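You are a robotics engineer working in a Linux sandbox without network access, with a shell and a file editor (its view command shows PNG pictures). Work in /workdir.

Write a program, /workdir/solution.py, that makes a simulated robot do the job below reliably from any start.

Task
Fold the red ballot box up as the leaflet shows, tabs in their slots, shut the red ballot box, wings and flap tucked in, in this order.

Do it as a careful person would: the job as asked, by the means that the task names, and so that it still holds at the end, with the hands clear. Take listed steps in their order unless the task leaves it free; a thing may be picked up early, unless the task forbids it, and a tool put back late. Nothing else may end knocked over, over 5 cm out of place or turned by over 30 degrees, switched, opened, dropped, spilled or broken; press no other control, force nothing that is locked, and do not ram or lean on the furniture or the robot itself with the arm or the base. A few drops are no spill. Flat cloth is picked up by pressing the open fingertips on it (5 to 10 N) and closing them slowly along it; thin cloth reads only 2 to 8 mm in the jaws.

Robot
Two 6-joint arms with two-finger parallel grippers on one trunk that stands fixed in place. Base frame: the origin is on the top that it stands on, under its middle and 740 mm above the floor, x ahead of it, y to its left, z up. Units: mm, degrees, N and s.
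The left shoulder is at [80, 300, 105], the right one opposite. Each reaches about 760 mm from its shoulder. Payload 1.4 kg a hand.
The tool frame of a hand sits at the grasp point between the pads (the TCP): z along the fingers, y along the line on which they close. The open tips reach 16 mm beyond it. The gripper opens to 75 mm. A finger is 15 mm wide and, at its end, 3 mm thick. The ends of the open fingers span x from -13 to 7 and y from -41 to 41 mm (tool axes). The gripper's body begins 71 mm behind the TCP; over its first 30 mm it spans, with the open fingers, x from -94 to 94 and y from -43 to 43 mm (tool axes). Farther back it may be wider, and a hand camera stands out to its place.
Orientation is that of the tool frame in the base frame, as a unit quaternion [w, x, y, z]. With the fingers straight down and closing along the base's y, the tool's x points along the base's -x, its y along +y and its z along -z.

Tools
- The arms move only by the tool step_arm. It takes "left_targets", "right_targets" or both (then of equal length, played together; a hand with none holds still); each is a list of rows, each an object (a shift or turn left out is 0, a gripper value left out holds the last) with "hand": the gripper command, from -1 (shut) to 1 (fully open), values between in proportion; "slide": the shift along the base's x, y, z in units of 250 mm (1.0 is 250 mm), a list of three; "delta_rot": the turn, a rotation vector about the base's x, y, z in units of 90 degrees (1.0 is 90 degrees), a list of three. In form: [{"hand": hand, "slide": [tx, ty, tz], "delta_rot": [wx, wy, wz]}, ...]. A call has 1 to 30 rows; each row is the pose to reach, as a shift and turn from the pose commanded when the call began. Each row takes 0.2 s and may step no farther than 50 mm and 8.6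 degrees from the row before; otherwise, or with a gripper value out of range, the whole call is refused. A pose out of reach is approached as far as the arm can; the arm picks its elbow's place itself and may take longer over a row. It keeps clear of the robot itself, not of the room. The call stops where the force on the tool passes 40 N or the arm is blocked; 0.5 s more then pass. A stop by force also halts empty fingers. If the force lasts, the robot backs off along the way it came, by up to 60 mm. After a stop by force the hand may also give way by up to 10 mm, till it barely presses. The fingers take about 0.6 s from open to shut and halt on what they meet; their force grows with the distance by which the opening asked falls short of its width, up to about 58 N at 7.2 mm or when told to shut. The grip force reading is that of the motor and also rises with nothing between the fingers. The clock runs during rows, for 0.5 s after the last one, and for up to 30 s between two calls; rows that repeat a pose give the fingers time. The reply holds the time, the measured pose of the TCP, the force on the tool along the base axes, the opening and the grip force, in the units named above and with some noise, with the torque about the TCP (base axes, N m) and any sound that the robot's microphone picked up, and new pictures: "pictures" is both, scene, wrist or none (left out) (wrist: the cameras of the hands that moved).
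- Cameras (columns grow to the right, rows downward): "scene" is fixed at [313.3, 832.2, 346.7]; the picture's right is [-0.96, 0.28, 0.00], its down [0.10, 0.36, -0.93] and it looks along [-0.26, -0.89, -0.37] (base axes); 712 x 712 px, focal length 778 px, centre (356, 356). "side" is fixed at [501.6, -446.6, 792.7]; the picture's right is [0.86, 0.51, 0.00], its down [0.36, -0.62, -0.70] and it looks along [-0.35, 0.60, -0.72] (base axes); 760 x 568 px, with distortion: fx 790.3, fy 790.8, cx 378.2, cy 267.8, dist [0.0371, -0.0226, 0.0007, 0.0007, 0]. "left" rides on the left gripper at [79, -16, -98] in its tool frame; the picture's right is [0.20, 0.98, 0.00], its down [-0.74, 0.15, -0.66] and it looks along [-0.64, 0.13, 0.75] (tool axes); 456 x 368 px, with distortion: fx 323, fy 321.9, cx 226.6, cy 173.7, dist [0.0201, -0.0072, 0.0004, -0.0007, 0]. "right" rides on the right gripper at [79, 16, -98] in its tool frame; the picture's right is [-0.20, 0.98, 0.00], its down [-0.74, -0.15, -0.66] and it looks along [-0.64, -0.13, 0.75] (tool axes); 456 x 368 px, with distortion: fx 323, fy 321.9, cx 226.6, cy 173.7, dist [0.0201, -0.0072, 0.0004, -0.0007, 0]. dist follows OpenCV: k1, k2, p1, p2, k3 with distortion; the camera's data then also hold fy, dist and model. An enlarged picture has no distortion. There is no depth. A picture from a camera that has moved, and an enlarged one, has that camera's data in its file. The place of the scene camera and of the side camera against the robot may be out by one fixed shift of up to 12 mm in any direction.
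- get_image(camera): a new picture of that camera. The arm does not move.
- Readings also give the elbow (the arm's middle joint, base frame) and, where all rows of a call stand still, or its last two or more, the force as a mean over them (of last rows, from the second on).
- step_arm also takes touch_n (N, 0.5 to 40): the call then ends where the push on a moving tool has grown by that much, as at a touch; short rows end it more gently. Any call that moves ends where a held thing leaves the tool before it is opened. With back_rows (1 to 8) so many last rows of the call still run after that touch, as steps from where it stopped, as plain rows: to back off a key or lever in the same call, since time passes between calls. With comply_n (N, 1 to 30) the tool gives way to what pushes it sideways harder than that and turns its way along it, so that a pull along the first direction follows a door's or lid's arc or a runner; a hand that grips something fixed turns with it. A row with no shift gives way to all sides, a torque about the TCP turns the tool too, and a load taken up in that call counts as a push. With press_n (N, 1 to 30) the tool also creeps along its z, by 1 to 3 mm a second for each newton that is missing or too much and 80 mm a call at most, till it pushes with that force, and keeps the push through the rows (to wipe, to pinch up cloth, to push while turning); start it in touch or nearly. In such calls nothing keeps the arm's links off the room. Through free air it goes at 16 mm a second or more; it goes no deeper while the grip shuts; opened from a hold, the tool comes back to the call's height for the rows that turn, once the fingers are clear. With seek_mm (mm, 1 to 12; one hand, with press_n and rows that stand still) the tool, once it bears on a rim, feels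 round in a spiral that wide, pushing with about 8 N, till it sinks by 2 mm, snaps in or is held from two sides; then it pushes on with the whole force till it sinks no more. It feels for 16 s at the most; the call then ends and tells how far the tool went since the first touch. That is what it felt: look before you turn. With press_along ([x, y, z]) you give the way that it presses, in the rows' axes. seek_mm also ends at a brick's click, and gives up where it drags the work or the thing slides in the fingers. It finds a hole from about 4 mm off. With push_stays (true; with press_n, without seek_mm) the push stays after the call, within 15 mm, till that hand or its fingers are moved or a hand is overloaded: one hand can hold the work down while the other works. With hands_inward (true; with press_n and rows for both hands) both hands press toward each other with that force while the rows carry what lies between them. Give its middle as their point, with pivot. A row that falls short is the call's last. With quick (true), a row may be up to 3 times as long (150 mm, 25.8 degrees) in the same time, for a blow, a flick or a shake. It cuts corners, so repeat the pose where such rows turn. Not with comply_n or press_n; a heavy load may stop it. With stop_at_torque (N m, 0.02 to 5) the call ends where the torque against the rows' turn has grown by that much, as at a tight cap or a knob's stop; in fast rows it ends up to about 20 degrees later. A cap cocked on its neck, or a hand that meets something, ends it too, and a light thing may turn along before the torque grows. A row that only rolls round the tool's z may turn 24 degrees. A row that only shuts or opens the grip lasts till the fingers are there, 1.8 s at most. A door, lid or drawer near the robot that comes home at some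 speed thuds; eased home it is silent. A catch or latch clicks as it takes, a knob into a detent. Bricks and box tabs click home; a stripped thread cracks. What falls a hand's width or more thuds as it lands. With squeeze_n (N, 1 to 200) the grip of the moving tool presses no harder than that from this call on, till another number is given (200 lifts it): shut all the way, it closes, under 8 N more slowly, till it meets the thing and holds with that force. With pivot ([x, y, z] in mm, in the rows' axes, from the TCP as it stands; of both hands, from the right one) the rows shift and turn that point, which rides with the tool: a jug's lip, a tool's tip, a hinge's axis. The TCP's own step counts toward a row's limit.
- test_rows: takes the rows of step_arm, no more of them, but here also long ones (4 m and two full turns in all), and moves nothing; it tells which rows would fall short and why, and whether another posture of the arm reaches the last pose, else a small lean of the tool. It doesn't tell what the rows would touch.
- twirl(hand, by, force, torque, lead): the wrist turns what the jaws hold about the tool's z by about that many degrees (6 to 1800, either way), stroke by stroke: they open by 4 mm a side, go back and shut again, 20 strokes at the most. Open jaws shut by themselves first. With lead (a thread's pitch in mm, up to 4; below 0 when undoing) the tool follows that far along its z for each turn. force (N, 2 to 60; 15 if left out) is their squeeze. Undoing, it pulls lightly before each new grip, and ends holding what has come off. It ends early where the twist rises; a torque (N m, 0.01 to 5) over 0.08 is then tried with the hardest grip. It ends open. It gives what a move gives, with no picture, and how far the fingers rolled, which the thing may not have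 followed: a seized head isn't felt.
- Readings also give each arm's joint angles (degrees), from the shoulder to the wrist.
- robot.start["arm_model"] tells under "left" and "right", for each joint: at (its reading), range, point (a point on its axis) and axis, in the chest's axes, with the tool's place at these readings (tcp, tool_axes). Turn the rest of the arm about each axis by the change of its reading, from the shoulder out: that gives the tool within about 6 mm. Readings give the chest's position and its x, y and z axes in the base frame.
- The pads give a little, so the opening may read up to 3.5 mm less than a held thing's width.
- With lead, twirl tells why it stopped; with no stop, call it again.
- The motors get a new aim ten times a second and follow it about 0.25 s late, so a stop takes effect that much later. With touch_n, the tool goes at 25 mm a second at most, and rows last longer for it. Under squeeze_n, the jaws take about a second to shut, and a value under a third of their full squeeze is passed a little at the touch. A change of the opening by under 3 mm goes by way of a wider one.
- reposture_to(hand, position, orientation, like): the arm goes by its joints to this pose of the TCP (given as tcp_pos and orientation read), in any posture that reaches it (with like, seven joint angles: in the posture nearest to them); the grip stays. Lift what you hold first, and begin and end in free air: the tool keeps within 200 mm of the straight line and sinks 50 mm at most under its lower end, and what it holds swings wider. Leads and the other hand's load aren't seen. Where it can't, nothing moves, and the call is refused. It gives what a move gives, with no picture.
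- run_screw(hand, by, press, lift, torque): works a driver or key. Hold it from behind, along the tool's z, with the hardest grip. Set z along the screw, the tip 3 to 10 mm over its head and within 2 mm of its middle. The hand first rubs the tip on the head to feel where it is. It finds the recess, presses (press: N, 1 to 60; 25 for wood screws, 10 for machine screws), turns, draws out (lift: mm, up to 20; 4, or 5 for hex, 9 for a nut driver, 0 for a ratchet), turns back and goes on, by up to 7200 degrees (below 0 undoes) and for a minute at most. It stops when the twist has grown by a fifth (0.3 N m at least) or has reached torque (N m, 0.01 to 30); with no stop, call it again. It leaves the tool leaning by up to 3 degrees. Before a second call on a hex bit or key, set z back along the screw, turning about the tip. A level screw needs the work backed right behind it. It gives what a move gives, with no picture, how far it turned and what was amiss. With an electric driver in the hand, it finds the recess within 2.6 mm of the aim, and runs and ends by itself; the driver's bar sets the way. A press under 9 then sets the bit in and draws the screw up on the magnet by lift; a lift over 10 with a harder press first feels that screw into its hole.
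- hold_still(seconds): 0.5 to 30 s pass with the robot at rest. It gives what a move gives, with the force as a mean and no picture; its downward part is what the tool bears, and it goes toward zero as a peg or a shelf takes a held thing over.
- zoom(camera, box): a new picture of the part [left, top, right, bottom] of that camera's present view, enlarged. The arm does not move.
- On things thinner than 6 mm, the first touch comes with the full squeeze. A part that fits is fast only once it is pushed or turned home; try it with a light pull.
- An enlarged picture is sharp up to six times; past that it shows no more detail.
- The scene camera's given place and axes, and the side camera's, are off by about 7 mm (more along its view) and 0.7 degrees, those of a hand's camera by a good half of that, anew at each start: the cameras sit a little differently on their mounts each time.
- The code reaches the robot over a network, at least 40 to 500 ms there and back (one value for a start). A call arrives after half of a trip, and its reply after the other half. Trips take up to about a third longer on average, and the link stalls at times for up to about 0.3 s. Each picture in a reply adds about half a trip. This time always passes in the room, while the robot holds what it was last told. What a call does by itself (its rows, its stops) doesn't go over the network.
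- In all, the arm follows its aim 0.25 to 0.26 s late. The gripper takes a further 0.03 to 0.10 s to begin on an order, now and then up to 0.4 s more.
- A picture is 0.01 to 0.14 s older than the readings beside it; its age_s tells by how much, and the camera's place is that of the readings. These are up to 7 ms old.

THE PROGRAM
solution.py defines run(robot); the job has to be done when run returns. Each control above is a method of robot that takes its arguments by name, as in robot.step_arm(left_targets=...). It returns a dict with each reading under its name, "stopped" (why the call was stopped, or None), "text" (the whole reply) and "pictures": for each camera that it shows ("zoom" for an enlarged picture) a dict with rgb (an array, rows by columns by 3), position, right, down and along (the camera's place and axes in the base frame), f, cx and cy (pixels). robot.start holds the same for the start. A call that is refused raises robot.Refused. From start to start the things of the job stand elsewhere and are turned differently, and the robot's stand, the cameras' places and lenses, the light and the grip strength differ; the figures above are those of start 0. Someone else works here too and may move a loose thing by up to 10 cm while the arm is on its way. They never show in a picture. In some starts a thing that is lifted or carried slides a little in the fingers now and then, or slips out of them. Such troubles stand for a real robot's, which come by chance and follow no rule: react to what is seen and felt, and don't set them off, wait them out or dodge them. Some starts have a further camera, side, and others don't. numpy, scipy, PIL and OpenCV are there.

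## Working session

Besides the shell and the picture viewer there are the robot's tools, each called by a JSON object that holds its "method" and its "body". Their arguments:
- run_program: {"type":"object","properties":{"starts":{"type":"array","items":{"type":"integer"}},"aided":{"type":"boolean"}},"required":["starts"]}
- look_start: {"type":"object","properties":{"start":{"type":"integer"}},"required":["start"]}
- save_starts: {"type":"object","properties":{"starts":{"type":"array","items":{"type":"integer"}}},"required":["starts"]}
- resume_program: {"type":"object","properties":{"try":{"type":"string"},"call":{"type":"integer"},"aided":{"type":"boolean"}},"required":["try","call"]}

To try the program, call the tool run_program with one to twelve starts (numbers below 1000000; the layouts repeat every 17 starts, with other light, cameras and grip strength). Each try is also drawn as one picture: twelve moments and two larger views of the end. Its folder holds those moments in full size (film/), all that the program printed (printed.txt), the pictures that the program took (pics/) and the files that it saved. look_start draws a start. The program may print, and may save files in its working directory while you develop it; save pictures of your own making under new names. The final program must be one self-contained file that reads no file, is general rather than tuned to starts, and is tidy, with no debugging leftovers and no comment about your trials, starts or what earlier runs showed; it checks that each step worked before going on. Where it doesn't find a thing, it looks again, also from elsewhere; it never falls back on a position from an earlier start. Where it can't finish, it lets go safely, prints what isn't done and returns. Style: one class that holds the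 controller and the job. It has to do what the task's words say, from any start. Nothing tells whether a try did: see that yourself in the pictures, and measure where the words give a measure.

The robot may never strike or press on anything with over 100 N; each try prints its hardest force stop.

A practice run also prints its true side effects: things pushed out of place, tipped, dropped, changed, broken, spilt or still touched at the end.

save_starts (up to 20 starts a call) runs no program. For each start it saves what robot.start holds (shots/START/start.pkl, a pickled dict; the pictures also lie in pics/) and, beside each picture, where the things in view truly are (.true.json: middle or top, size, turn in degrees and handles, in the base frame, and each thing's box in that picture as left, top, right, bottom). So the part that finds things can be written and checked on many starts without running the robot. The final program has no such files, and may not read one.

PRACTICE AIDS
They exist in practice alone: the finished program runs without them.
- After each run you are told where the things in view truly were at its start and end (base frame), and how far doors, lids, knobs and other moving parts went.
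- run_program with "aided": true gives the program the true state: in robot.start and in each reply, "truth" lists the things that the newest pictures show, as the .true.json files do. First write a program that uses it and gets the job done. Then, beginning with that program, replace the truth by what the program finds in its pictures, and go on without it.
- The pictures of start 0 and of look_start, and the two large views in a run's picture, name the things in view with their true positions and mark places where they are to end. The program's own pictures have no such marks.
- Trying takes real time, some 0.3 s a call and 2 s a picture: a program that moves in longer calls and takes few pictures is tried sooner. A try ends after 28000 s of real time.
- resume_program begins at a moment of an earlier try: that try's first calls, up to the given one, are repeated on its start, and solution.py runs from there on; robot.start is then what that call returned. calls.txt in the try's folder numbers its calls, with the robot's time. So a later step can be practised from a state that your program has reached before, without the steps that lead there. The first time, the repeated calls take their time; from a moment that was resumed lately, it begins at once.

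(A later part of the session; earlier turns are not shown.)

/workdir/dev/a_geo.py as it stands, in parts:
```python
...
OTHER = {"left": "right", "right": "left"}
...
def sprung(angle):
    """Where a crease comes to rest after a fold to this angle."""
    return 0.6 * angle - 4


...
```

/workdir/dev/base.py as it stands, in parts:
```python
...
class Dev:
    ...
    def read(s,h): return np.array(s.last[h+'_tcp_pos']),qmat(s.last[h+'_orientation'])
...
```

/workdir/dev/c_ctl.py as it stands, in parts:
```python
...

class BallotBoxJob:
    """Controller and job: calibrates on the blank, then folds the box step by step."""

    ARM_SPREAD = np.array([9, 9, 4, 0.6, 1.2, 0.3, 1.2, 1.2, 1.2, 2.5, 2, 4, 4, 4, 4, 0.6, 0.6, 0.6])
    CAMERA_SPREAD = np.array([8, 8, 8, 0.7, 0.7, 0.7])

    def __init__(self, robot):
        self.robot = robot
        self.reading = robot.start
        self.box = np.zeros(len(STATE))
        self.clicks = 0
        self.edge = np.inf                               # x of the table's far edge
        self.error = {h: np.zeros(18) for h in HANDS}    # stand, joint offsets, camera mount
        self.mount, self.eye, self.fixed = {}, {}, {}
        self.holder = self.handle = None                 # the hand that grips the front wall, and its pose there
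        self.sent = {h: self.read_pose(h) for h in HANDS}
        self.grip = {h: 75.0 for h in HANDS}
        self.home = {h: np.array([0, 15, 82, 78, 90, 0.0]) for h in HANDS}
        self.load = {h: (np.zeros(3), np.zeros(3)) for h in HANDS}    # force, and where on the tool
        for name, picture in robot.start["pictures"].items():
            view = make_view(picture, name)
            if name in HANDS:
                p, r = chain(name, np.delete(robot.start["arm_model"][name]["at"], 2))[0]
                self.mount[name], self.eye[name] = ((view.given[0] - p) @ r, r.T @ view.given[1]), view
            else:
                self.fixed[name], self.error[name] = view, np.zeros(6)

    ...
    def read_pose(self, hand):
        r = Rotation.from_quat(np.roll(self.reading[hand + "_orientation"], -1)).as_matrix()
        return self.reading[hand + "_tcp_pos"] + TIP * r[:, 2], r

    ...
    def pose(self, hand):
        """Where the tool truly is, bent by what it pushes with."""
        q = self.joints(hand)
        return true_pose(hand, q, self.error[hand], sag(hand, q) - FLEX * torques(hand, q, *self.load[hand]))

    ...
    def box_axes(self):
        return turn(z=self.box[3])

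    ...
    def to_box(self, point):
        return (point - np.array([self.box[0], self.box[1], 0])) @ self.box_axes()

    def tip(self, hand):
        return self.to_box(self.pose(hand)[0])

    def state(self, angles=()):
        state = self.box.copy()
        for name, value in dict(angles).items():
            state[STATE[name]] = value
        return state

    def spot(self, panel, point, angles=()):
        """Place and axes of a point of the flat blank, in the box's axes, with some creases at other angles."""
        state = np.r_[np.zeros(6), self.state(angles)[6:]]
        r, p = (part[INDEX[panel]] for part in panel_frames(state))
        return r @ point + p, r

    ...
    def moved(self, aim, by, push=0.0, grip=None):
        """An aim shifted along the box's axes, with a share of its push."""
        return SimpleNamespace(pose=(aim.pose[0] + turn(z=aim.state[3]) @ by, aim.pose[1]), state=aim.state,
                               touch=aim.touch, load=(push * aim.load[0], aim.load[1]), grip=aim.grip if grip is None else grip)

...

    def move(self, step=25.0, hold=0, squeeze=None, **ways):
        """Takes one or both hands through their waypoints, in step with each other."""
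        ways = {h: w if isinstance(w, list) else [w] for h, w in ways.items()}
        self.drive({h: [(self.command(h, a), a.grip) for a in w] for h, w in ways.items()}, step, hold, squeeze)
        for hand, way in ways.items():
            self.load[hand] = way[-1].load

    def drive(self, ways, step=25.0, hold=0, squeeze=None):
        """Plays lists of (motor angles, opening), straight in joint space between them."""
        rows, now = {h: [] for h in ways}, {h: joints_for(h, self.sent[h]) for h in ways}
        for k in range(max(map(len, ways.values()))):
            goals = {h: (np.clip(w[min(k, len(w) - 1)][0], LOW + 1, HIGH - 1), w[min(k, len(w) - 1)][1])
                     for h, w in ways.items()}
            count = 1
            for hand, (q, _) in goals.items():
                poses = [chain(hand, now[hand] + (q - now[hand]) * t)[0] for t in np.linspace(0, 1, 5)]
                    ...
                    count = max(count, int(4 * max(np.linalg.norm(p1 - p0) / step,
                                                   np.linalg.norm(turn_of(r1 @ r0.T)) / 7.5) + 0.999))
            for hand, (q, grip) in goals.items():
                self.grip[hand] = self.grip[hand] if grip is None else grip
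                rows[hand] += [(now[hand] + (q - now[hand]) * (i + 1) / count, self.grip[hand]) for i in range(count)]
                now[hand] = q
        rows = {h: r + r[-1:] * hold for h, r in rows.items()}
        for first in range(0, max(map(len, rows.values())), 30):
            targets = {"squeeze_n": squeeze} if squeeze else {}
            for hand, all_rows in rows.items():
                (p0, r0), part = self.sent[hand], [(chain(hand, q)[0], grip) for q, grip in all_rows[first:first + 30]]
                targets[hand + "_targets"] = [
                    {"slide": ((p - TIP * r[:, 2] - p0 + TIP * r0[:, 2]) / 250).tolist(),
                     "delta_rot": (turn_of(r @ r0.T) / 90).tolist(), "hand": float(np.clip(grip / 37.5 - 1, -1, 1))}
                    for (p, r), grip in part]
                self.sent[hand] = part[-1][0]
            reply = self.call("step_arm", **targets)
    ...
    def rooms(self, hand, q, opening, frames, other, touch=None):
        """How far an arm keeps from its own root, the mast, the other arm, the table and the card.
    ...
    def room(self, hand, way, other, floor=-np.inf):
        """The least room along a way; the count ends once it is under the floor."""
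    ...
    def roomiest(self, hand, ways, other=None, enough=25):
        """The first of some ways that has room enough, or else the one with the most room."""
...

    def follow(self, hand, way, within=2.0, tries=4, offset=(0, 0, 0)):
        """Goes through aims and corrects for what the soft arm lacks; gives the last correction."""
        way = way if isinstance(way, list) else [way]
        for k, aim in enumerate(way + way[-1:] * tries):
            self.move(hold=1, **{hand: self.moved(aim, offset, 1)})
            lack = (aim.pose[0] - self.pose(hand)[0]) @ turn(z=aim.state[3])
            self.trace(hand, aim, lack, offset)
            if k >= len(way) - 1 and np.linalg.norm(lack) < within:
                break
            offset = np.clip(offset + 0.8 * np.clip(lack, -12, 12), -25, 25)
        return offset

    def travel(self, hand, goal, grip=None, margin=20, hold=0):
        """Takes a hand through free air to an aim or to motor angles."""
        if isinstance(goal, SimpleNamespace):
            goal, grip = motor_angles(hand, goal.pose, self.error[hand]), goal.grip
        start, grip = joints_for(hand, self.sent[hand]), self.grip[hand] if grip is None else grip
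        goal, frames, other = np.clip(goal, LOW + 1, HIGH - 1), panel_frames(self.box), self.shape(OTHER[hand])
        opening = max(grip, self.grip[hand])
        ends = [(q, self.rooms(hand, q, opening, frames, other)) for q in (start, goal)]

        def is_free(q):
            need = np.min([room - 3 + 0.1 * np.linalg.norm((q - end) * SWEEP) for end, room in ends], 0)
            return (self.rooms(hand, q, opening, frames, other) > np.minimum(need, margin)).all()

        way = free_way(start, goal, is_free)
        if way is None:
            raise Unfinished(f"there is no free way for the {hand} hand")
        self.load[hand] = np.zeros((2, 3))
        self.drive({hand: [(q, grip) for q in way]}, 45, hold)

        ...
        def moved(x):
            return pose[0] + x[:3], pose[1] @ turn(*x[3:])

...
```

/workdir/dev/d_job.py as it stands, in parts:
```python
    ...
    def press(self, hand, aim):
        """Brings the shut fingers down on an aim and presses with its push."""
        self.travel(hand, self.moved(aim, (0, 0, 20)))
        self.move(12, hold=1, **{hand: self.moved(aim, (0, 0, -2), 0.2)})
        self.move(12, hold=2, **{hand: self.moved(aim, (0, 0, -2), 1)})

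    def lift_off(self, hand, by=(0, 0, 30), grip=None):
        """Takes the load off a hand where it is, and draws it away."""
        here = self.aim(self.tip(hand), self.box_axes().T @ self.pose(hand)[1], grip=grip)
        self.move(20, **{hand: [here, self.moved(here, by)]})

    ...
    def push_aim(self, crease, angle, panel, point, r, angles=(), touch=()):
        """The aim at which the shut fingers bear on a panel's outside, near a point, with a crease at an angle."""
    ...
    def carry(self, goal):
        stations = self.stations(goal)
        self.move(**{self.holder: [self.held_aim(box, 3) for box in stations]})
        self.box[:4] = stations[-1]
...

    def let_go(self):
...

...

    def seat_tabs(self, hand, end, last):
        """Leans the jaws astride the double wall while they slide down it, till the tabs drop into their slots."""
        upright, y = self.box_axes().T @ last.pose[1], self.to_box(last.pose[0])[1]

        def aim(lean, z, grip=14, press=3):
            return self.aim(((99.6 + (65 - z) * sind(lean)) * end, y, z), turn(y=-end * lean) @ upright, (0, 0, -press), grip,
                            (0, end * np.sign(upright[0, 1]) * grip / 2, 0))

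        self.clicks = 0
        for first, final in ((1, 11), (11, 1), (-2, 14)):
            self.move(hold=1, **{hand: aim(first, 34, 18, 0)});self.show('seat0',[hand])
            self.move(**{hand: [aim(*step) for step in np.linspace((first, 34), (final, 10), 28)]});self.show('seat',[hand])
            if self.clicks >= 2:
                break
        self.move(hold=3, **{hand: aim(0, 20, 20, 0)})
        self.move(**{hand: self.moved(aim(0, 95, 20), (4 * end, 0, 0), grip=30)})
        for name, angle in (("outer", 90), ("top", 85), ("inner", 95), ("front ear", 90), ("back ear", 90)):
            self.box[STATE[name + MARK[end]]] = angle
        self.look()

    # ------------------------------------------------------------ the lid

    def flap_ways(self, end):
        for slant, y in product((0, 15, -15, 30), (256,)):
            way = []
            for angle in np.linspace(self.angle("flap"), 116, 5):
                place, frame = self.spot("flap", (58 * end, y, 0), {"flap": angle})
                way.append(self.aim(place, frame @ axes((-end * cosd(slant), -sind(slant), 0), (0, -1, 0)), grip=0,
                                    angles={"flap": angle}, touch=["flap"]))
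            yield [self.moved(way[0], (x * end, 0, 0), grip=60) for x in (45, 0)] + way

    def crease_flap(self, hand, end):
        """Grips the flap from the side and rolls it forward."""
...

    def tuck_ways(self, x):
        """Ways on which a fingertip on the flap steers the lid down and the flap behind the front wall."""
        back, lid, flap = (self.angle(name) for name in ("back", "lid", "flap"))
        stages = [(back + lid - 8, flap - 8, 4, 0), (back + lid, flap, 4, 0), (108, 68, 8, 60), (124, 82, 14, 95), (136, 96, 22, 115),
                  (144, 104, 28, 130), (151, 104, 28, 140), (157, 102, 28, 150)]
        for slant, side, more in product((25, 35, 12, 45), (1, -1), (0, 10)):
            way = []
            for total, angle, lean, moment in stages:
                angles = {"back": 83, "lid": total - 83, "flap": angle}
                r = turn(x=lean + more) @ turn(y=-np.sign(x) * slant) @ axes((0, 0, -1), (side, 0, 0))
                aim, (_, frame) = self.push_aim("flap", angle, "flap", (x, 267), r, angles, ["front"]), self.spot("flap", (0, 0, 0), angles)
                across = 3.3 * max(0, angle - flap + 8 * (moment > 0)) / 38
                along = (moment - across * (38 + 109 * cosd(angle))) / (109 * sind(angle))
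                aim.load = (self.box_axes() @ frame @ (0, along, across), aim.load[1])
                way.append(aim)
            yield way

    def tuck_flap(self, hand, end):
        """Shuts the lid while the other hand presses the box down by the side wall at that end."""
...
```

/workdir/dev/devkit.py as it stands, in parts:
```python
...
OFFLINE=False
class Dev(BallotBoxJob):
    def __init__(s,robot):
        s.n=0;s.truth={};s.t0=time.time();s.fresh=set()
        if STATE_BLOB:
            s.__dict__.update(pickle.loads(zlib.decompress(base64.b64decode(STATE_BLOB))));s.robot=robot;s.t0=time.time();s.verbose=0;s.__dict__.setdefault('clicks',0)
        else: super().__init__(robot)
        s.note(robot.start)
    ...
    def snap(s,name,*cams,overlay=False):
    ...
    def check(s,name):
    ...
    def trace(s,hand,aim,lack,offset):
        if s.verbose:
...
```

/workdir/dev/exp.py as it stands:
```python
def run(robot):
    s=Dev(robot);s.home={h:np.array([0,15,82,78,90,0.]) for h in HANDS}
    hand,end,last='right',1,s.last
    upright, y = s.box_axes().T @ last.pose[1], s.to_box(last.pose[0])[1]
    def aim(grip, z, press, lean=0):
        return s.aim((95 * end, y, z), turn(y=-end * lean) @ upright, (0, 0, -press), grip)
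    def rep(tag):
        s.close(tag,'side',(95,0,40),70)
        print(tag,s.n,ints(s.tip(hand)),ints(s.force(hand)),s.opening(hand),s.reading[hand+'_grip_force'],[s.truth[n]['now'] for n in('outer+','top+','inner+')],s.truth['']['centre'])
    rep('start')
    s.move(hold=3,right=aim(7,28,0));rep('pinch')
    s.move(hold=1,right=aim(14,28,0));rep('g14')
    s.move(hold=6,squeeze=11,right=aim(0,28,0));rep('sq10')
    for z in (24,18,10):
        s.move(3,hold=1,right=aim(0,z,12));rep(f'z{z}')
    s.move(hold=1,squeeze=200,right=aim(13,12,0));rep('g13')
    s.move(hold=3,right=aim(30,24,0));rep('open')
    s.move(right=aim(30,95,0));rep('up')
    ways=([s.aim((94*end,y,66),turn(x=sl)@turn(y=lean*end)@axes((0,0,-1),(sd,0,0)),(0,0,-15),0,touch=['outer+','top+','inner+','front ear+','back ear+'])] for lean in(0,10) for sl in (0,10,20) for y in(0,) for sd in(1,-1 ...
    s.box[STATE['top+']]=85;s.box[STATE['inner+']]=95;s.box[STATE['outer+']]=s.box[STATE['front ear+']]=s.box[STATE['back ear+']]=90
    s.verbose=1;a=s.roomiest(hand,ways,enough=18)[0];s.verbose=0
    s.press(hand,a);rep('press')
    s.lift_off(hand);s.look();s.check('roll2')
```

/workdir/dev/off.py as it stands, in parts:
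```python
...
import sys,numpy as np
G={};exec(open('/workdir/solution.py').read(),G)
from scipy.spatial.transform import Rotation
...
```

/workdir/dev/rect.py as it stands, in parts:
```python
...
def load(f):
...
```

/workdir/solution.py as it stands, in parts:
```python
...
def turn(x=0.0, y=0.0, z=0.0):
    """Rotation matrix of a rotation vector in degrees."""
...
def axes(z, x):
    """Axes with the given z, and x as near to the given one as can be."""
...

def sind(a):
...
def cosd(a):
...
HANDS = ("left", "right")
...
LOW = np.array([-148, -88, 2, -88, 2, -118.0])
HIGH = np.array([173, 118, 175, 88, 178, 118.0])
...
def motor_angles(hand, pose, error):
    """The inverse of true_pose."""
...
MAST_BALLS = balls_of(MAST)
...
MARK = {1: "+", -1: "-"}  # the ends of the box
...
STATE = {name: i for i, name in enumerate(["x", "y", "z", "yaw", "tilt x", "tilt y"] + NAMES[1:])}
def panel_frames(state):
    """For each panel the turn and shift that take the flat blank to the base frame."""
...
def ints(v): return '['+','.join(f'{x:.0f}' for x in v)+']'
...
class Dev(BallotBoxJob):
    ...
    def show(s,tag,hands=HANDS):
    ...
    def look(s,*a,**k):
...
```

{"method": "resume_program", "body": {"try": "040_start11", "call": 343, "aided": true}}

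```text
start 11: the program ran to its end; ended at 634 s after 26 calls; force stops 0; side effects: ballot box front is still touched; picture: runs/043_start11/film.png
truly, at the start (base frame, mm): red ballot box middle [186.0, 17.0, 2.0], turned 80.0 degrees; red ballot box right inner wall middle [223.0, 212.0, 2.0], turned to 0.0 degrees (shut 90.0, open 0.0); red ballot box right front ear middle [293.0, 119.0, 2.0], turned to -0.0 degrees (shut 90.0, open 0.0); red ballot box right wall top middle [216.0, 179.0, 2.0], turned to 0.0 degrees (shut 90.0, open 0.0); red ballot box left front ear middle [250.0, -117.0, 2.0], turned to -0.0 degrees (shut 90.0, open 0.0); red ballot box right outer wall middle [210.0, 144.0, 2.0], turned to -0.0 degrees (shut 90.0, open 0.0); red ballot box left inner wall middle [150.0, -179.0, 2.0], turned to 0.0 degrees (shut 90.0, open 0.0); red ballot box left wall top middle [157.0, -146.0, 2.0], turned to 0.0 degrees (shut 90.0, open 0.0); red ballot box left outer wall middle [163.0, -111.0, 2.0], turned to -0.0 degrees (shut 90.0, open 0.0); red ballot box right back ear middle [123.0, 150.0, 2.0], turned to -0.0 degrees (shut 90.0, open 0.0); red ballot box front wall middle [273.0, 1.0, 2.0], turned to 0.0 degrees (shut 90.0, open 0.0); red ballot box left back ear middle [80.0, -86.0, 2.0], turned to 0.0 degrees (shut 90.0, open 0.0); red ballot box right lid wing middle [34.0, 157.0, 2.0], turned to 0.0 degrees (shut 90.0, open 0.0); red ballot box back wall middle [100.0, 32.0, 2.0], turned to -0.0 degrees (shut 90.0, open 0.0)
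truly, at the end (base frame, mm): red ballot box middle [236.0, 23.0, 2.0], turned -72.0 degrees; red ballot box front wall middle [182.0, 5.0, 33.0], turned to 89.7 degrees (shut 90.0, open 0.0); red ballot box right lid wing middle [337.0, -61.0, 119.0], turned to -0.9 degrees (shut 90.0, open 0.0); red ballot box left inner wall middle [208.0, 110.0, 34.0], turned to 94.0 degrees (shut 90.0, open 0.0); red ballot box right inner wall middle [268.0, -79.0, 64.0], turned to 64.1 degrees (shut 90.0, open 0.0); red ballot box left outer wall middle [206.0, 117.0, 33.0], turned to 89.6 degrees (shut 90.0, open 0.0); red ballot box left wall top middle [207.0, 113.0, 65.0], turned to 85.3 degrees (shut 90.0, open 0.0); red ballot box lid middle [303.0, 44.0, 119.0], turned to -4.4 degrees (shut 90.0, open 0.0); red ballot box right wall top middle [277.0, -108.0, 54.0], turned to 51.3 degrees (shut 90.0, open 0.0); red ballot box right back ear middle [298.0, -60.0, 34.0], turned to 83.2 degrees (shut 90.0, open 0.0); red ballot box left back ear middle [239.0, 124.0, 34.0], turned to 89.5 degrees (shut 90.0, open 0.0); red ballot box right front ear middle [234.0, -78.0, 32.0], turned to 87.9 degrees (shut 90.0, open 0.0); red ballot box right outer wall middle [272.0, -90.0, 26.0], turned to 50.6 degrees (shut 90.0, open 0.0); red ballot box tuck flap middle [315.0, 48.0, 200.0], turned to 0.5 degrees (shut 90.0, open 0.0); red ballot box back wall middle [292.0, 41.0, 33.0], turned to 85.1 degrees (shut 90.0, open 0.0); red ballot box left lid wing middle [269.0, 149.0, 119.0], turned to 1.1 degrees (shut 90.0, open 0.0)
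truly, parts that move: red ballot box right inner wall turns from 90 (shut) to 0 (open) degrees: 0 at the start, 0 to 110.8 on the way, 64.1 at the end; red ballot box right front ear turns from 90 (shut) to 0 (open) degrees: -0 at the start, -0 to 87.9 on the way, 87.9 at the end; red ballot box right wall top turns from 90 (shut) to 0 (open) degrees: 0 at the start, 0 to 83.6 on the way, 51.3 at the end; red ballot box left front ear turns from 90 (shut) to 0 (open) degrees: -0 at the start, -0 to -0 on the way, -0 at the end; red ballot box right outer wall turns from 90 (shut) to 0 (open) degrees: -0 at the start, -0 to 90.4 on the way, 50.6 at the end; red ballot box left inner wall turns from 90 (shut) to 0 (open) degrees: 0 at the start, 0 to 94 on the way, 94 at the end; red ballot box left wall top turns from 90 (shut) to 0 (open) degrees: 0 at the start, 0 to 85.3 on the way, 85.3 at the end; red ballot box left outer wall turns from 90 (shut) to 0 (open) degrees: -0 at the start, -0 to 89.6 on the way, 89.6 at the end
start 344 [90,-20,26] [7,-1,7] 18.7 34.0 [90.1, 83.6, 79.3] [235.0, 24.0, 2.0]
pinch 346 [96,-20,34] [4,-2,-5] 8.7 28.1 [90.4, 69.2, 110.8] [236.0, 21.0, 5.0]
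g14 348 [93,-19,37] [2,-1,-3] 14.2 1.8 [90.2, 70.8, 102.3] [236.0, 21.0, 5.0]
sq10 350 [94,-19,37] [3,-0,-3] 12.8 8.7 [90.4, 69.6, 104.7] [237.0, 21.0, 5.0]
z24 352 [93,-18,32] [2,-0,5] 12.0 7.8 [90.4, 68.7, 108.5] [236.0, 22.0, 2.0]
z18 354 [93,-18,32] [0,-0,10] 11.1 6.8 [90.4, 68.8, 109.0] [236.0, 22.0, 2.0]
z10 356 [93,-18,28] [2,-0,10] 11.1 7.6 [90.4, 68.8, 109.2] [236.0, 22.0, 2.0]
g13 358 [93,-18,23] [3,-0,-1] 13.3 6.5 [90.4, 68.9, 106.5] [236.0, 23.0, 2.0]
open 360 [87,-15,32] [1,0,-2] 30.4 0.3 [88.2, 67.4, 85.9] [236.0, 23.0, 2.0]
up 362 [84,-11,107] [0,-0,-1] 30.1 0.0 [51.9, 52.1, 63.2] [236.0, 23.0, 2.0]
 plan right [31,156,208,52,104,28] z [-17,0,-98] x [-98,-0,17] q [34,5,118,63,86,108] 0.0s
press 366 [91,8,71] [-1,1,11] 0.0 38.8 [50.2, 51.4, 67.0] [236.0, 23.0, 2.0]
look#369  [236,23,2] -72/0 F=90 B=85 L=-4 fe+=88? be+=83 o+=51 t+=51 i+=64 fe-=90? be-=90 o-=90 t-=85 i-=94
CHECK roll2 call 369 t 632.6 real 114
```

```bash
cd /workdir && python3 - <<'E'
p='/workdir/dev/exp.py';s=open(p).read()
a=s.index("    s.move(hold=3,right=aim(7");b=s.index("    s.move(hold=3,right=aim(30")
s=s[:a]+"""    s.move(hold=3,right=aim(7,28,0));rep('pinch')
    for f in (12,20,28):
        s.move(4,hold=2,right=aim(7,28,f));rep(f'f{f}')
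    s.move(hold=2,right=aim(10.2,28,28));rep('g10')
    s.move(hold=1,right=aim(13,12,0));rep('g13')
"""+s[b:]
open(p,'w').write(s)
E
./mk 040_start11 straddle
```

```text
/workdir/runs/040_start11/ck_straddle.pkl call 343
```

{"method": "resume_program", "body": {"try": "040_start11", "call": 343, "aided": true}}

```text
start 11: the program ran to its end; ended at 634 s after 24 calls; force stops 0; side effects: ballot box front is still touched; picture: runs/044_start11/film.png
truly, at the start (base frame, mm): red ballot box middle [186.0, 17.0, 2.0], turned 80.0 degrees; red ballot box right inner wall middle [223.0, 212.0, 2.0], turned to 0.0 degrees (shut 90.0, open 0.0); red ballot box right front ear middle [293.0, 119.0, 2.0], turned to -0.0 degrees (shut 90.0, open 0.0); red ballot box right wall top middle [216.0, 179.0, 2.0], turned to 0.0 degrees (shut 90.0, open 0.0); red ballot box left front ear middle [250.0, -117.0, 2.0], turned to -0.0 degrees (shut 90.0, open 0.0); red ballot box right outer wall middle [210.0, 144.0, 2.0], turned to -0.0 degrees (shut 90.0, open 0.0); red ballot box left inner wall middle [150.0, -179.0, 2.0], turned to 0.0 degrees (shut 90.0, open 0.0); red ballot box left wall top middle [157.0, -146.0, 2.0], turned to 0.0 degrees (shut 90.0, open 0.0); red ballot box left outer wall middle [163.0, -111.0, 2.0], turned to -0.0 degrees (shut 90.0, open 0.0); red ballot box right back ear middle [123.0, 150.0, 2.0], turned to -0.0 degrees (shut 90.0, open 0.0); red ballot box front wall middle [273.0, 1.0, 2.0], turned to 0.0 degrees (shut 90.0, open 0.0); red ballot box left back ear middle [80.0, -86.0, 2.0], turned to 0.0 degrees (shut 90.0, open 0.0); red ballot box right lid wing middle [34.0, 157.0, 2.0], turned to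 0.0 degrees (shut 90.0, open 0.0); red ballot box back wall middle [100.0, 32.0, 2.0], turned to -0.0 degrees (shut 90.0, open 0.0)
truly, at the end (base frame, mm): red ballot box middle [235.0, 22.0, 2.0], turned -72.0 degrees; red ballot box front wall middle [181.0, 5.0, 33.0], turned to 89.7 degrees (shut 90.0, open 0.0); red ballot box right lid wing middle [337.0, -61.0, 119.0], turned to -0.9 degrees (shut 90.0, open 0.0); red ballot box right wall top middle [264.0, -69.0, 65.0], turned to 80.8 degrees (shut 90.0, open 0.0); red ballot box left inner wall middle [208.0, 109.0, 34.0], turned to 94.0 degrees (shut 90.0, open 0.0); red ballot box left outer wall middle [205.0, 116.0, 33.0], turned to 89.6 degrees (shut 90.0, open 0.0); red ballot box left wall top middle [206.0, 113.0, 65.0], turned to 85.3 degrees (shut 90.0, open 0.0); red ballot box lid middle [303.0, 44.0, 119.0], turned to -4.5 degrees (shut 90.0, open 0.0); red ballot box right inner wall middle [263.0, -65.0, 35.0], turned to 98.4 degrees (shut 90.0, open 0.0); red ballot box right back ear middle [297.0, -58.0, 34.0], turned to 89.5 degrees (shut 90.0, open 0.0); red ballot box right outer wall middle [265.0, -72.0, 33.0], turned to 89.6 degrees (shut 90.0, open 0.0); red ballot box left back ear middle [239.0, 123.0, 34.0], turned to 89.5 degrees (shut 90.0, open 0.0); red ballot box tuck flap middle [316.0, 48.0, 200.0], turned to 0.5 degrees (shut 90.0, open 0.0); red ballot box back wall middle [292.0, 40.0, 33.0], turned to 84.8 degrees (shut 90.0, open 0.0); red ballot box left lid wing middle [270.0, 148.0, 119.0], turned to 1.1 degrees (shut 90.0, open 0.0); ballot box leaflet middle [-264.0, 140.0, 133.0], turned 96.0 degrees
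truly, parts that move: red ballot box right inner wall turns from 90 (shut) to 0 (open) degrees: 0 at the start, 0 to 111 on the way, 98.4 at the end; red ballot box right front ear turns from 90 (shut) to 0 (open) degrees: -0 at the start, -0 to 89.5 on the way, 89.5 at the end; red ballot box right wall top turns from 90 (shut) to 0 (open) degrees: 0 at the start, 0 to 83.6 on the way, 80.8 at the end; red ballot box left front ear turns from 90 (shut) to 0 (open) degrees: -0 at the start, -0 to -0 on the way, -0 at the end; red ballot box right outer wall turns from 90 (shut) to 0 (open) degrees: -0 at the start, -0 to 90.4 on the way, 89.6 at the end; red ballot box left inner wall turns from 90 (shut) to 0 (open) degrees: 0 at the start, 0 to 94 on the way, 94 at the end; red ballot box left wall top turns from 90 (shut) to 0 (open) degrees: 0 at the start, 0 to 85.3 on the way, 85.3 at the end; red ballot box left outer wall turns from 90 (shut) to 0 (open) degrees: -0 at the start, -0 to 89.6 on the way, 89.6 at the end
start 344 [90,-20,26] [7,-1,7] 18.7 34.0 [90.1, 83.6, 79.3] [235.0, 24.0, 2.0]
pinch 346 [96,-20,34] [3,-1,-5] 8.7 28.3 [90.4, 69.0, 111.0] [236.0, 20.0, 5.0]
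f12 348 [95,-18,35] [2,-1,3] 8.8 28.6 [90.4, 69.3, 110.7] [236.0, 21.0, 4.0]
f20 350 [94,-19,31] [2,1,7] 9.4 31.4 [90.4, 70.6, 109.5] [235.0, 22.0, 2.0]
f28 352 [94,-19,31] [1,2,16] 9.4 31.1 [90.4, 70.6, 109.4] [235.0, 22.0, 2.0]
TEXT 353 ['heard: click, click']
g10 354 [97,-35,12] [-1,2,5] 10.9 5.0 [90.4, 79.7, 100.6] [234.0, 20.0, 2.0]
g13 356 [94,-25,18] [2,0,-2] 13.1 0.7 [90.4, 79.9, 99.3] [235.0, 22.0, 2.0]
open 358 [86,-15,34] [1,0,-1] 30.0 0.0 [89.7, 80.0, 99.3] [235.0, 22.0, 2.0]
up 360 [83,-12,108] [0,0,-1] 30.0 0.1 [89.6, 80.2, 99.1] [235.0, 22.0, 2.0]
 plan right [31,156,208,52,104,28] z [-17,0,-98] x [-98,-0,17] q [34,5,118,63,86,108] 0.0s
press 364 [93,6,70] [-0,1,12] 0.1 40.4 [89.6, 80.8, 98.4] [235.0, 22.0, 2.0]
look#367  [235,22,2] -72/0 F=90 B=85 L=-4 fe+=90? be+=90 o+=90 t+=81 i+=98 fe-=90? be-=90 o-=90 t-=85 i-=94
CHECK roll2 call 367 t 632.3 real 103
```

```bash
cd /workdir
python3 - <<'E'
p='/workdir/dev/d_job.py';s=open(p).read()
a=s.index("    def seat_tabs(");b=s.index("    # ------------------------------------------------------------ the lid")
s=s[:a]+'''    def seat_tabs(self, hand, end, last):
        """Pinches the double wall, bears down and loosens the jaws, so that they drag the tabs into their slots."""
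        upright, y = self.box_axes().T @ last.pose[1], self.to_box(last.pose[0])[1]

        def aim(grip, press=0, z=28):
            return self.aim((95 * end, y, z), upright, (0, 0, -press), grip)

        self.clicks = 0
        for loose in (10.2, 9.6, 10.6):
            self.move(hold=3, **{hand: aim(7)})
            self.move(5, hold=2, **{hand: aim(7, 30)})
            self.move(hold=2, **{hand: aim(loose, 30)});self.show('seat',[hand])
            self.move(hold=1, **{hand: aim(15, z=22)})
            if self.clicks >= 2:
                break
        self.move(hold=1, **{hand: aim(30)})
        self.move(**{hand: aim(30, z=95)})
        for name, angle in (("outer", 90), ("top", 83), ("inner", 97), ("front ear", 90), ("back ear", 90)):
            self.box[STATE[name + MARK[end]]] = angle
        if self.clicks < 2:
            self.press(hand, self.roomiest(hand, self.top_ways(end, (0, 10), 15), enough=18)[0])
            self.lift_off(hand)
        self.look()

    def top_ways(self, end, leans, force):
        """Ways to press on the top of a side wall."""
        for lean, slant, side in product(leans, (0, 15, -15), (1, -1)):
            r = turn(x=slant) @ turn(y=end * lean) @ axes((0, 0, -1), (side, 0, 0))
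            yield [self.aim((94 * end, 0, 66), r, (0, 0, -force), 0,
                            touch=[n + MARK[end] for n in ("outer", "top", "inner", "front ear", "back ear")])]

'''+s[b:]
open(p,'w').write(s)
p='/workdir/dev/c_ctl.py';s=open(p).read()
s=s.replace("hold=0, squeeze=None, **ways","hold=0, **ways").replace(", step, hold, squeeze)",", step, hold)").replace("hold=0, squeeze=None):","hold=0):").replace("{\"squeeze_n\": squeeze} if squeeze else {}","{}")
open(p,'w').write(s)
E
./mk 044_start11 roll2; cat > /tmp/lib.py <<'E'
import numpy as np
G={};exec(open('/workdir/solution.py').read(),G);globals().update(G)
class R: start={}
s=G['Dev'](R());s.home={h:np.array([0,15,82,78,90,0.]) for h in HANDS}
def rep(hand,way,other=None):
    o=MAST_BALLS if other is None else other
    Q=np.array([motor_angles(hand,a.pose,s.error[hand]) for a in way]);J=np.minimum(Q-LOW,HIGH-Q).min(0)
    Rr=np.array([s.rooms(hand,q,a.grip or 0,panel_frames(a.state),o,a.touch) for a,q in zip(way,Q)]).min(0)
    return f"room {s.room(hand,way,o):.0f} J{ints(J)} R{ints(Rr)}"
E
cat > /tmp/s4.py <<'E'
exec(open('/tmp/lib.py').read())
for g in ((238,25,-72),(238,0,-90),(238,-25,-108),(238,40,-100),(238,60,-110)):
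    s.box[[0,1,3]]=g;print(g)
    for slant in (0,15,30,45,60):
      for sd in (1,-1):
        way=[];end=1
        for angle in np.linspace(0,116,5):
            place, frame = s.spot("flap", (58 * end, 256, 0), {"flap": angle})
            way.append(s.aim(place, frame @ axes((-end * cosd(slant), -sind(slant), 0), (0, -sd, 0)), grip=0,angles={"flap": angle}, touch=["flap"]))
        print(' ',slant,sd,rep('right',way))
E
python3 /tmp/s4.py
```

```text
/workdir/runs/044_start11/ck_roll2.pkl call 367
(238, 25, -72)
  0 1 room -23 J[154,93,24,-8,-3,29] R[136,236,193,90,4]
  0 -1 room -180 J[155,90,41,-4,-3,-60] R[97,257,193,91,0]
  15 1 room -33 J[150,74,14,-11,9,25] R[124,209,192,81,13]
  15 -1 room -4 J[155,94,34,-1,9,26] R[123,218,194,101,2]
  30 1 room -56 J[140,64,6,-19,24,23] R[95,182,182,71,19]
  30 -1 room -24 J[154,83,22,-8,24,24] R[131,179,179,89,9]
  45 1 room -78 J[126,58,3,-26,39,21] R[80,155,155,62,18]
  45 -1 room -47 J[148,72,12,-16,39,21] R[116,145,145,77,16]
  60 1 room -89 J[112,60,6,-30,53,18] R[86,122,122,54,21]
  60 -1 room -73 J[138,61,5,-24,53,16] R[88,120,120,66,27]
(238, 0, -90)
  0 1 room 4 J[158,66,6,13,6,13] R[102,212,195,94,4]
  0 -1 room -152 J[158,93,20,14,6,-51] R[93,226,196,97,0]
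  15 1 room -13 J[148,50,-3,-4,13,18] R[65,183,183,87,13]
  15 -1 room -30 J[157,75,14,4,11,-10] R[94,186,186,109,1]
  30 1 room -59 J[130,41,-7,-20,27,17] R[45,159,159,75,20]
  30 -1 room -19 J[157,61,4,-6,25,5] R[91,149,149,93,9]
  45 1 room -97 J[112,45,-4,-32,41,14] R[51,133,133,63,18]
  45 -1 room -53 J[145,47,-4,-18,39,5] R[57,120,120,79,16]
  60 1 room -112 J[100,57,4,-37,49,9] R[74,88,88,50,20]
  60 -1 room -107 J[126,41,-7,-36,53,1] R[39,104,104,66,27]
(238, -25, -108)
  0 1 room -20 J[150,31,-7,40,16,13] R[31,183,183,95,3]
  0 -1 room -155 J[150,72,3,18,16,-52] R[58,194,194,95,0]
  15 1 room -36 J[132,19,-12,38,21,14] R[11,158,158,89,13]
  15 -1 room -101 J[149,48,-2,19,18,-34] R[62,155,155,110,1]
  30 1 room -62 J[108,28,-13,-21,33,12] R[21,133,133,75,20]
  30 -1 room -40 J[151,26,-10,23,28,-13] R[25,122,122,97,9]
  45 1 room -127 J[95,45,-4,-42,40,5] R[41,98,98,57,18]
  45 -1 room -44 J[127,20,-15,1,41,-10] R[10,99,99,80,16]
  60 1 room -169 J[91,61,9,-56,23,-11] R[51,57,57,32,20]
  60 -1 room -209 J[104,32,-11,-70,35,-17] R[-9,94,94,56,26]
(238, 40, -100)
  0 1 room 3 J[141,58,2,16,25,13] R[82,166,166,95,3]
  0 -1 room -154 J[152,86,13,15,25,-51] R[111,173,173,96,0]
  15 1 room -8 J[125,49,-3,1,28,15] R[65,144,144,88,13]
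  15 -1 room -138 J[149,67,8,11,25,-46] R[110,136,136,110,2]
  30 1 room -46 J[108,51,-1,-15,36,13] R[71,119,119,76,21]
  30 -1 room -78 J[138,54,-0,0,32,-26] R[77,106,106,97,9]
  45 1 room -77 J[97,60,7,-26,47,8] R[92,75,75,60,19]
  45 -1 room -52 J[121,49,-3,-16,43,-17] R[61,90,90,80,16]
  60 1 room -105 J[92,72,18,-35,32,-1] R[98,40,40,42,21]
  60 -1 room -108 J[106,53,1,-36,44,-19] R[64,92,92,60,27]
(238, 60, -110)
  0 1 room -0 J[124,51,-0,19,43,13] R[71,134,134,96,3]
  0 -1 room -154 J[143,76,7,16,42,-51] R[103,133,133,96,0]
  15 1 room -1 J[107,49,-0,1,43,13] R[75,112,112,89,14]
  15 -1 room -177 J[136,58,3,16,43,-59] R[86,101,101,111,2]
  30 1 room -42 J[96,56,6,-14,48,9] R[96,74,74,75,21]
  30 -1 room -136 J[120,49,-2,2,45,-45] R[70,81,81,98,8]
  45 1 room -78 J[90,67,16,-26,34,1] R[103,34,34,54,19]
  45 -1 room -109 J[105,51,0,-20,48,-36] R[73,79,79,77,16]
  60 1 room -134 J[88,80,32,-45,20,-19] R[81,5,5,26,20]
  60 -1 room -144 J[94,62,10,-48,24,-36] R[79,65,65,45,27]
```

```bash
cd /workdir && python3 - <<'E'
p='/workdir/dev/d_job.py';s=open(p).read()
a=s.index("    def flap_ways(");b=s.index("    def tuck_ways(")
s=s[:a]+'''    def lid_turns(self, end, slants):
        """Tool axes in the lid's plane that point inward and down, with the fingers' wide side below."""
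        lid = self.spot("lid", (0, 0, 0))[1]
        return [lid @ axes((-end * sind(slant), -cosd(slant), 0), (0, 1, 0)) for slant in slants]

    def grip_lid(self, hand, end):
        """Grips the lid from the side, across its flat wing."""
        place = self.spot("lid", (66 * end, 176, 0))[0]
        ways = ([self.aim(place - back * r[:, 2], r, grip=50, touch=["lid", "flap", "wing" + MARK[end]]) for back in (95, 0)]
                for r in self.lid_turns(end, (50, 60, 40)))
        way = self.roomiest(hand, ways, enough=18)
        self.travel(hand, way[0])
        offset = self.follow(hand, way[1], 2.5, 2)
        self.move(hold=4, **{hand: self.moved(way[1], offset, grip=0)})
        self.anchor(hand, self.moved(way[1], offset, grip=0))

    def flap_ways(self, end):
        for lean, slant, side in product((30, 42, 18), (0, 15, -15), (1, -1)):
            r = turn(x=slant) @ turn(y=end * lean) @ axes((0, 0, -1), (side, 0, 0))
            yield [self.push_aim("flap", a, "flap", (15 * end, 272), r) for a in (self.angle("flap") - 22, 15, 40, 65, 88, 106)]

    def crease_flap(self, hand, end):
        way = self.roomiest(hand, self.flap_ways(end), enough=18)
        self.travel(hand, way[0])
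        self.verbose=2
        self.follow(hand, way[1:], 2, 2)
        self.verbose=0
        self.follow(hand, [self.moved(a, (0, 0, 0)) for a in way[-2:-5:-1]], 9, 0)
        self.box[STATE["flap"]] = sprung(106)

    def wing_ways(self, end):
        wing = "wing" + MARK[end]
        origin, lid = self.spot("lid", (0, 0, 0))
        for r in self.lid_turns(end, (62, 70, 55)):
            yield [self.aim(origin + lid @ (x * end, 182, z), r, lid @ (-end * sind(angle), 0, cosd(angle)) * force, grip,
                            (0, np.sign(r[:, 1] @ lid[:, 2]) * grip / 2, 0), {wing: angle}, touch=[wing, "lid"])
                   for x, z, grip, angle, force in ((160, -25, 60, 0, 0), (126, -20, 60, 0, 0), (124, 14, 70, 20, 1),
                                                    (108, 38, 70, 60, 1.8), (88, 45, 70, 90, 2.4), (66, 40, 56, 118, 2.6),
                                                    (50, 30, 38, 142, 1.5), (43, 21, 24, 156, 0), (43, 5, 6.5, 175, 0))]

    def fold_wing(self, hand, end):
        """Sweeps a wing round with one finger and pinches it onto the lid."""
        way = self.roomiest(hand, self.wing_ways(end), enough=18)
        self.travel(hand, way[0])
        self.verbose=2
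        offset = self.follow(hand, way[1:-1], 3, 1)
        self.follow(hand, way[-1], 9, 0, offset)
        self.verbose=0
        self.box[STATE["wing" + MARK[end]]] = 175
        return self.moved(way[-1], offset)

    def leave_lid(self, hand, end):
        """Opens the jaws toward the front, so that a wing can spring back under them, and draws them away."""
        lid, r = self.spot("lid", (0, 0, 0))[1], self.box_axes().T @ self.pose(hand)[1]
        way = [self.aim(self.tip(hand) + (grip / 2 - 6) * lid[:, 2], r, grip=grip) for grip in (18, 30, 42, 54, 74)]
        self.move(8, hold=1, **{hand: way})
        self.move(**{hand: self.moved(way[-1], -100 * r[:, 2])})
        wing = STATE["wing" + MARK[end]]
        self.box[wing] = max(0, sprung(self.box[wing]))

    def fold_lid_parts(self, hand, end):
        other = OTHER[hand]
        self.grip_lid(other, -end);self.look();self.check('clamp')
        self.crease_flap(hand, end);self.look();self.check('flap')
        pinch = self.fold_wing(hand, end)
        self.braced = None
        self.leave_lid(other, -end)
        self.anchor(hand, pinch);self.look();self.check('wing1')
        self.fold_wing(other, -end)
        self.braced = None
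        self.leave_lid(hand, end);self.snap('left');self.show('left')
        self.leave_lid(other, -end)

'''+s[b:]
open(p,'w').write(s)
p='/workdir/dev/c_ctl.py';s=open(p).read()
a=s.index("    def follow(");b=s.index("    def travel(")
s=s[:a]+'''    def anchor(self, hand, aim):
        """Notes that the lid now rides on a hand that was sent to this aim."""
        self.braced = SimpleNamespace(hand=hand, aim=aim, pose=self.pose(hand))

    def follow(self, hand, way, within=2.0, tries=4, offset=(0, 0, 0)):
        """Goes through aims and corrects for what the soft arm lacks; gives the last correction.

        A hand that holds the lid pushes back, and the aims ride along with it."""
        way, brace = way if isinstance(way, list) else [way], self.braced
        for k, aim in enumerate(way + way[-1:] * tries):
            aims, goal = {hand: self.moved(aim, offset, 1)}, aim.pose[0]
            if brace:
                at = (goal - brace.pose[0]) @ brace.pose[1]
                aims[brace.hand] = SimpleNamespace(pose=brace.aim.pose, load=(-aim.load[0], at), grip=None)
            self.move(hold=1, **aims)
            if brace:
                p, r = self.pose(brace.hand)
                goal = p + r @ at
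                if self.verbose: print('   drift',ints((goal-aim.pose[0])@self.box_axes()))
            lack = (goal - self.pose(hand)[0]) @ turn(z=aim.state[3])
            self.trace(hand, aim, lack, offset)
            if k >= len(way) - 1 and np.linalg.norm(lack) < within:
                break
            offset = np.clip(offset + 0.8 * np.clip(lack, -12, 12), -25, 25)
        return offset

'''+s[b:]
s=s.replace("        self.sent = {h: self.read_pose(h)","        self.braced = None\n        self.sent = {h: self.read_pose(h)")
open(p,'w').write(s)
p='/workdir/dev/devkit.py';s=open(p).read()
s=s.replace("s.__dict__.setdefault('clicks',0)","s.__dict__.setdefault('clicks',0);s.__dict__.setdefault('braced',None)")
open(p,'w').write(s)
E
cat > dev/exp.py <<'E'
def run(robot):
    s=Dev(robot);s.home={h:np.array([0,15,82,78,90,0.]) for h in HANDS}
    s.travel('right',s.home['right'])
    g=(238,0,-90);s.carry(g);s.let_go();s.travel('left',s.home['left']);s.look();s.check('free')
    s.fold_lid_parts('right',1)
    for h in HANDS: s.travel(h,s.home[h])
    s.look();s.check('wings')
    if not OFFLINE: return
    s.tuck_flap('left',1)
E
./mk 044_start11 roll2 && time python3 dev/off.py
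```

```text
/workdir/runs/044_start11/ck_roll2.pkl call 367
 plan left [13,153,242,319,106,16] z [77,-11,-63] x [64,13,76] q [14,5,121,51,39,113] 0.0s
 plan right [25,151,218,70,210,37] z [-50,0,-87] x [87,0,-50] q [45,4,89,67,68,-39] 0.0s
   drift [-0,-0,0]
   drift [-0,-0,0]
   drift [-0,-0,-0]
   drift [-0,-0,-0]
   drift [-0,-0,-0]Traceback (most recent call last):
  File "/workdir/dev/off.py", line 27, in <module>
    G['run'](R())
    ~~~~~~~~^^^^^
  File "<string>", line 1509, in run
  File "<string>", line 1351, in fold_lid_parts
  File "<string>", line 1329, in fold_wing
  File "<string>", line 1470, in roomiest
  File "<string>", line 750, in roomiest
Unfinished: the right hand has no room to work

real	0m1.148s
user	0m1.136s
sys	0m0.076s
```

```bash
cd /workdir && cat > /tmp/s4.py <<'E'
exec(open('/tmp/lib.py').read())
s.box[STATE['flap']]=60
D=G['BallotBoxJob']
for g in ((238,0,-90),(200,0,-90),(170,0,-90),(238,0,-78),(238,0,-102),(200,0,-78),(200,0,-102)):
    s.box[[0,1,3]]=g;print(g)
    for sd in(1,-1):
      for sl in (40,50,62,75):
        s.lid_turns=lambda end,slants:[s.spot("lid", (0, 0, 0))[1] @ axes((-end * sind(sl), -cosd(sl), 0), (0, sd, 0))]
        print(' ',sd,sl,rep('right',next(s.wing_ways(1))))
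E
python3 /tmp/s4.py
```

```text
(238, 0, -90)
  1 40 room 1 J[144,87,57,13,44,0] R[130,234,193,132,3]
  1 50 room 0 J[141,87,50,14,34,0] R[124,234,194,111,5]
  1 62 room -14 J[138,87,40,14,22,-5] R[121,235,195,86,14]
  1 75 room -68 J[137,87,27,8,10,-23] R[125,233,195,60,25]
  -1 40 room 3 J[142,90,72,10,44,39] R[154,229,190,147,3]
  -1 50 room 2 J[147,86,65,11,34,34] R[148,232,191,122,2]
  -1 62 room 6 J[146,83,54,10,22,25] R[142,231,192,91,6]
  -1 75 room 3 J[141,80,40,1,10,8] R[138,229,194,58,7]
(200, 0, -90)
  1 40 room -11 J[143,79,50,14,44,-4] R[95,209,192,125,3]
  1 50 room -13 J[140,78,42,15,34,-4] R[88,209,193,104,5]
  1 62 room -29 J[137,77,32,15,22,-10] R[87,208,194,79,14]
  1 75 room -86 J[135,80,18,10,10,-29] R[89,201,194,53,26]
  -1 40 room 3 J[138,82,64,12,44,40] R[123,209,189,141,3]
  -1 50 room 2 J[143,78,57,13,34,34] R[113,209,190,116,2]
  -1 62 room 6 J[145,74,46,11,22,25] R[105,209,191,85,6]
  -1 75 room 4 J[140,70,32,1,10,6] R[102,208,193,52,7]
(170, 0, -90)
  1 40 room -24 J[143,71,44,14,44,-8] R[69,181,181,119,3]
  1 50 room -26 J[139,70,36,15,34,-9] R[62,181,181,99,5]
  1 62 room -44 J[135,69,25,15,22,-15] R[60,180,180,74,14]
  1 75 room -102 J[134,71,11,10,10,-34] R[61,176,176,41,26]
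  -1 40 room 3 J[134,75,59,13,44,42] R[97,181,181,140,3]
  -1 50 room 2 J[139,71,52,14,34,35] R[85,181,181,115,2]
  -1 62 room 6 J[144,66,41,11,22,24] R[77,181,181,84,6]
  -1 75 room 2 J[140,61,27,1,10,3] R[74,180,180,52,7]
(238, 0, -78)
  1 40 room 3 J[150,87,71,2,44,15] R[164,243,193,138,3]
  1 50 room 5 J[147,85,65,2,34,17] R[164,247,194,117,5]
  1 62 room -2 J[145,80,58,-1,22,18] R[154,253,194,92,14]
  1 75 room -29 J[144,72,50,-10,9,13] R[133,253,195,66,26]
  -1 40 room -6 J[141,89,69,-2,44,29] R[171,230,190,154,3]
  -1 50 room -8 J[146,88,72,-3,34,23] R[167,234,191,129,2]
  -1 62 room -21 J[150,86,70,-7,22,13] R[153,238,192,97,6]
  -1 75 room -59 J[148,79,60,-20,9,-6] R[127,241,193,64,7]
(238, 0, -102)
  1 40 room -47 J[138,73,45,20,44,-16] R[88,220,193,121,3]
  1 50 room -54 J[134,71,36,23,34,-18] R[82,216,194,100,5]
  1 62 room -78 J[130,69,25,25,23,-26] R[75,215,195,76,14]
  1 75 room -133 J[129,72,11,25,10,-44] R[78,205,195,50,25]
  -1 40 room 4 J[142,78,61,19,44,50] R[109,230,190,140,4]
  -1 50 room 2 J[146,73,53,22,34,45] R[98,226,191,115,2]
  -1 62 room 6 J[140,68,41,24,23,38] R[90,218,192,84,6]
  -1 75 room 7 J[134,63,27,21,10,26] R[88,208,194,52,7]
(200, 0, -78)
  1 40 room 3 J[149,92,62,6,43,11] R[138,219,192,131,3]
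  1 50 room 5 J[147,92,56,6,34,13] R[132,219,193,110,5]
  1 62 room 12 J[145,88,48,4,22,13] R[129,219,194,86,14]
  1 75 room -13 J[143,79,38,-4,9,4] R[130,218,194,59,26]
  -1 40 room 3 J[138,93,76,3,44,31] R[163,219,189,150,3]
  -1 50 room 2 J[142,90,69,2,34,24] R[161,219,190,124,2]
  -1 62 room -6 J[147,88,60,-2,22,14] R[155,219,191,93,6]
  -1 75 room -43 J[148,86,49,-14,9,-6] R[133,218,193,60,7]
(200, 0, -102)
  1 40 room -61 J[136,63,39,18,44,-20] R[56,196,192,114,3]
  1 50 room -69 J[131,60,30,20,34,-23] R[48,195,193,93,4]
  1 62 room -93 J[127,57,18,21,23,-31] R[38,189,189,69,14]
  1 75 room -144 J[125,58,3,20,10,-48] R[44,175,175,37,25]
  -1 40 room 3 J[138,70,55,19,44,51] R[75,196,189,140,3]
  -1 50 room 2 J[142,64,46,20,34,45] R[62,195,190,115,2]
  -1 62 room 5 J[139,57,35,20,23,36] R[53,195,191,84,5]
  -1 75 room 7 J[132,51,21,13,10,18] R[52,195,192,51,7]
```

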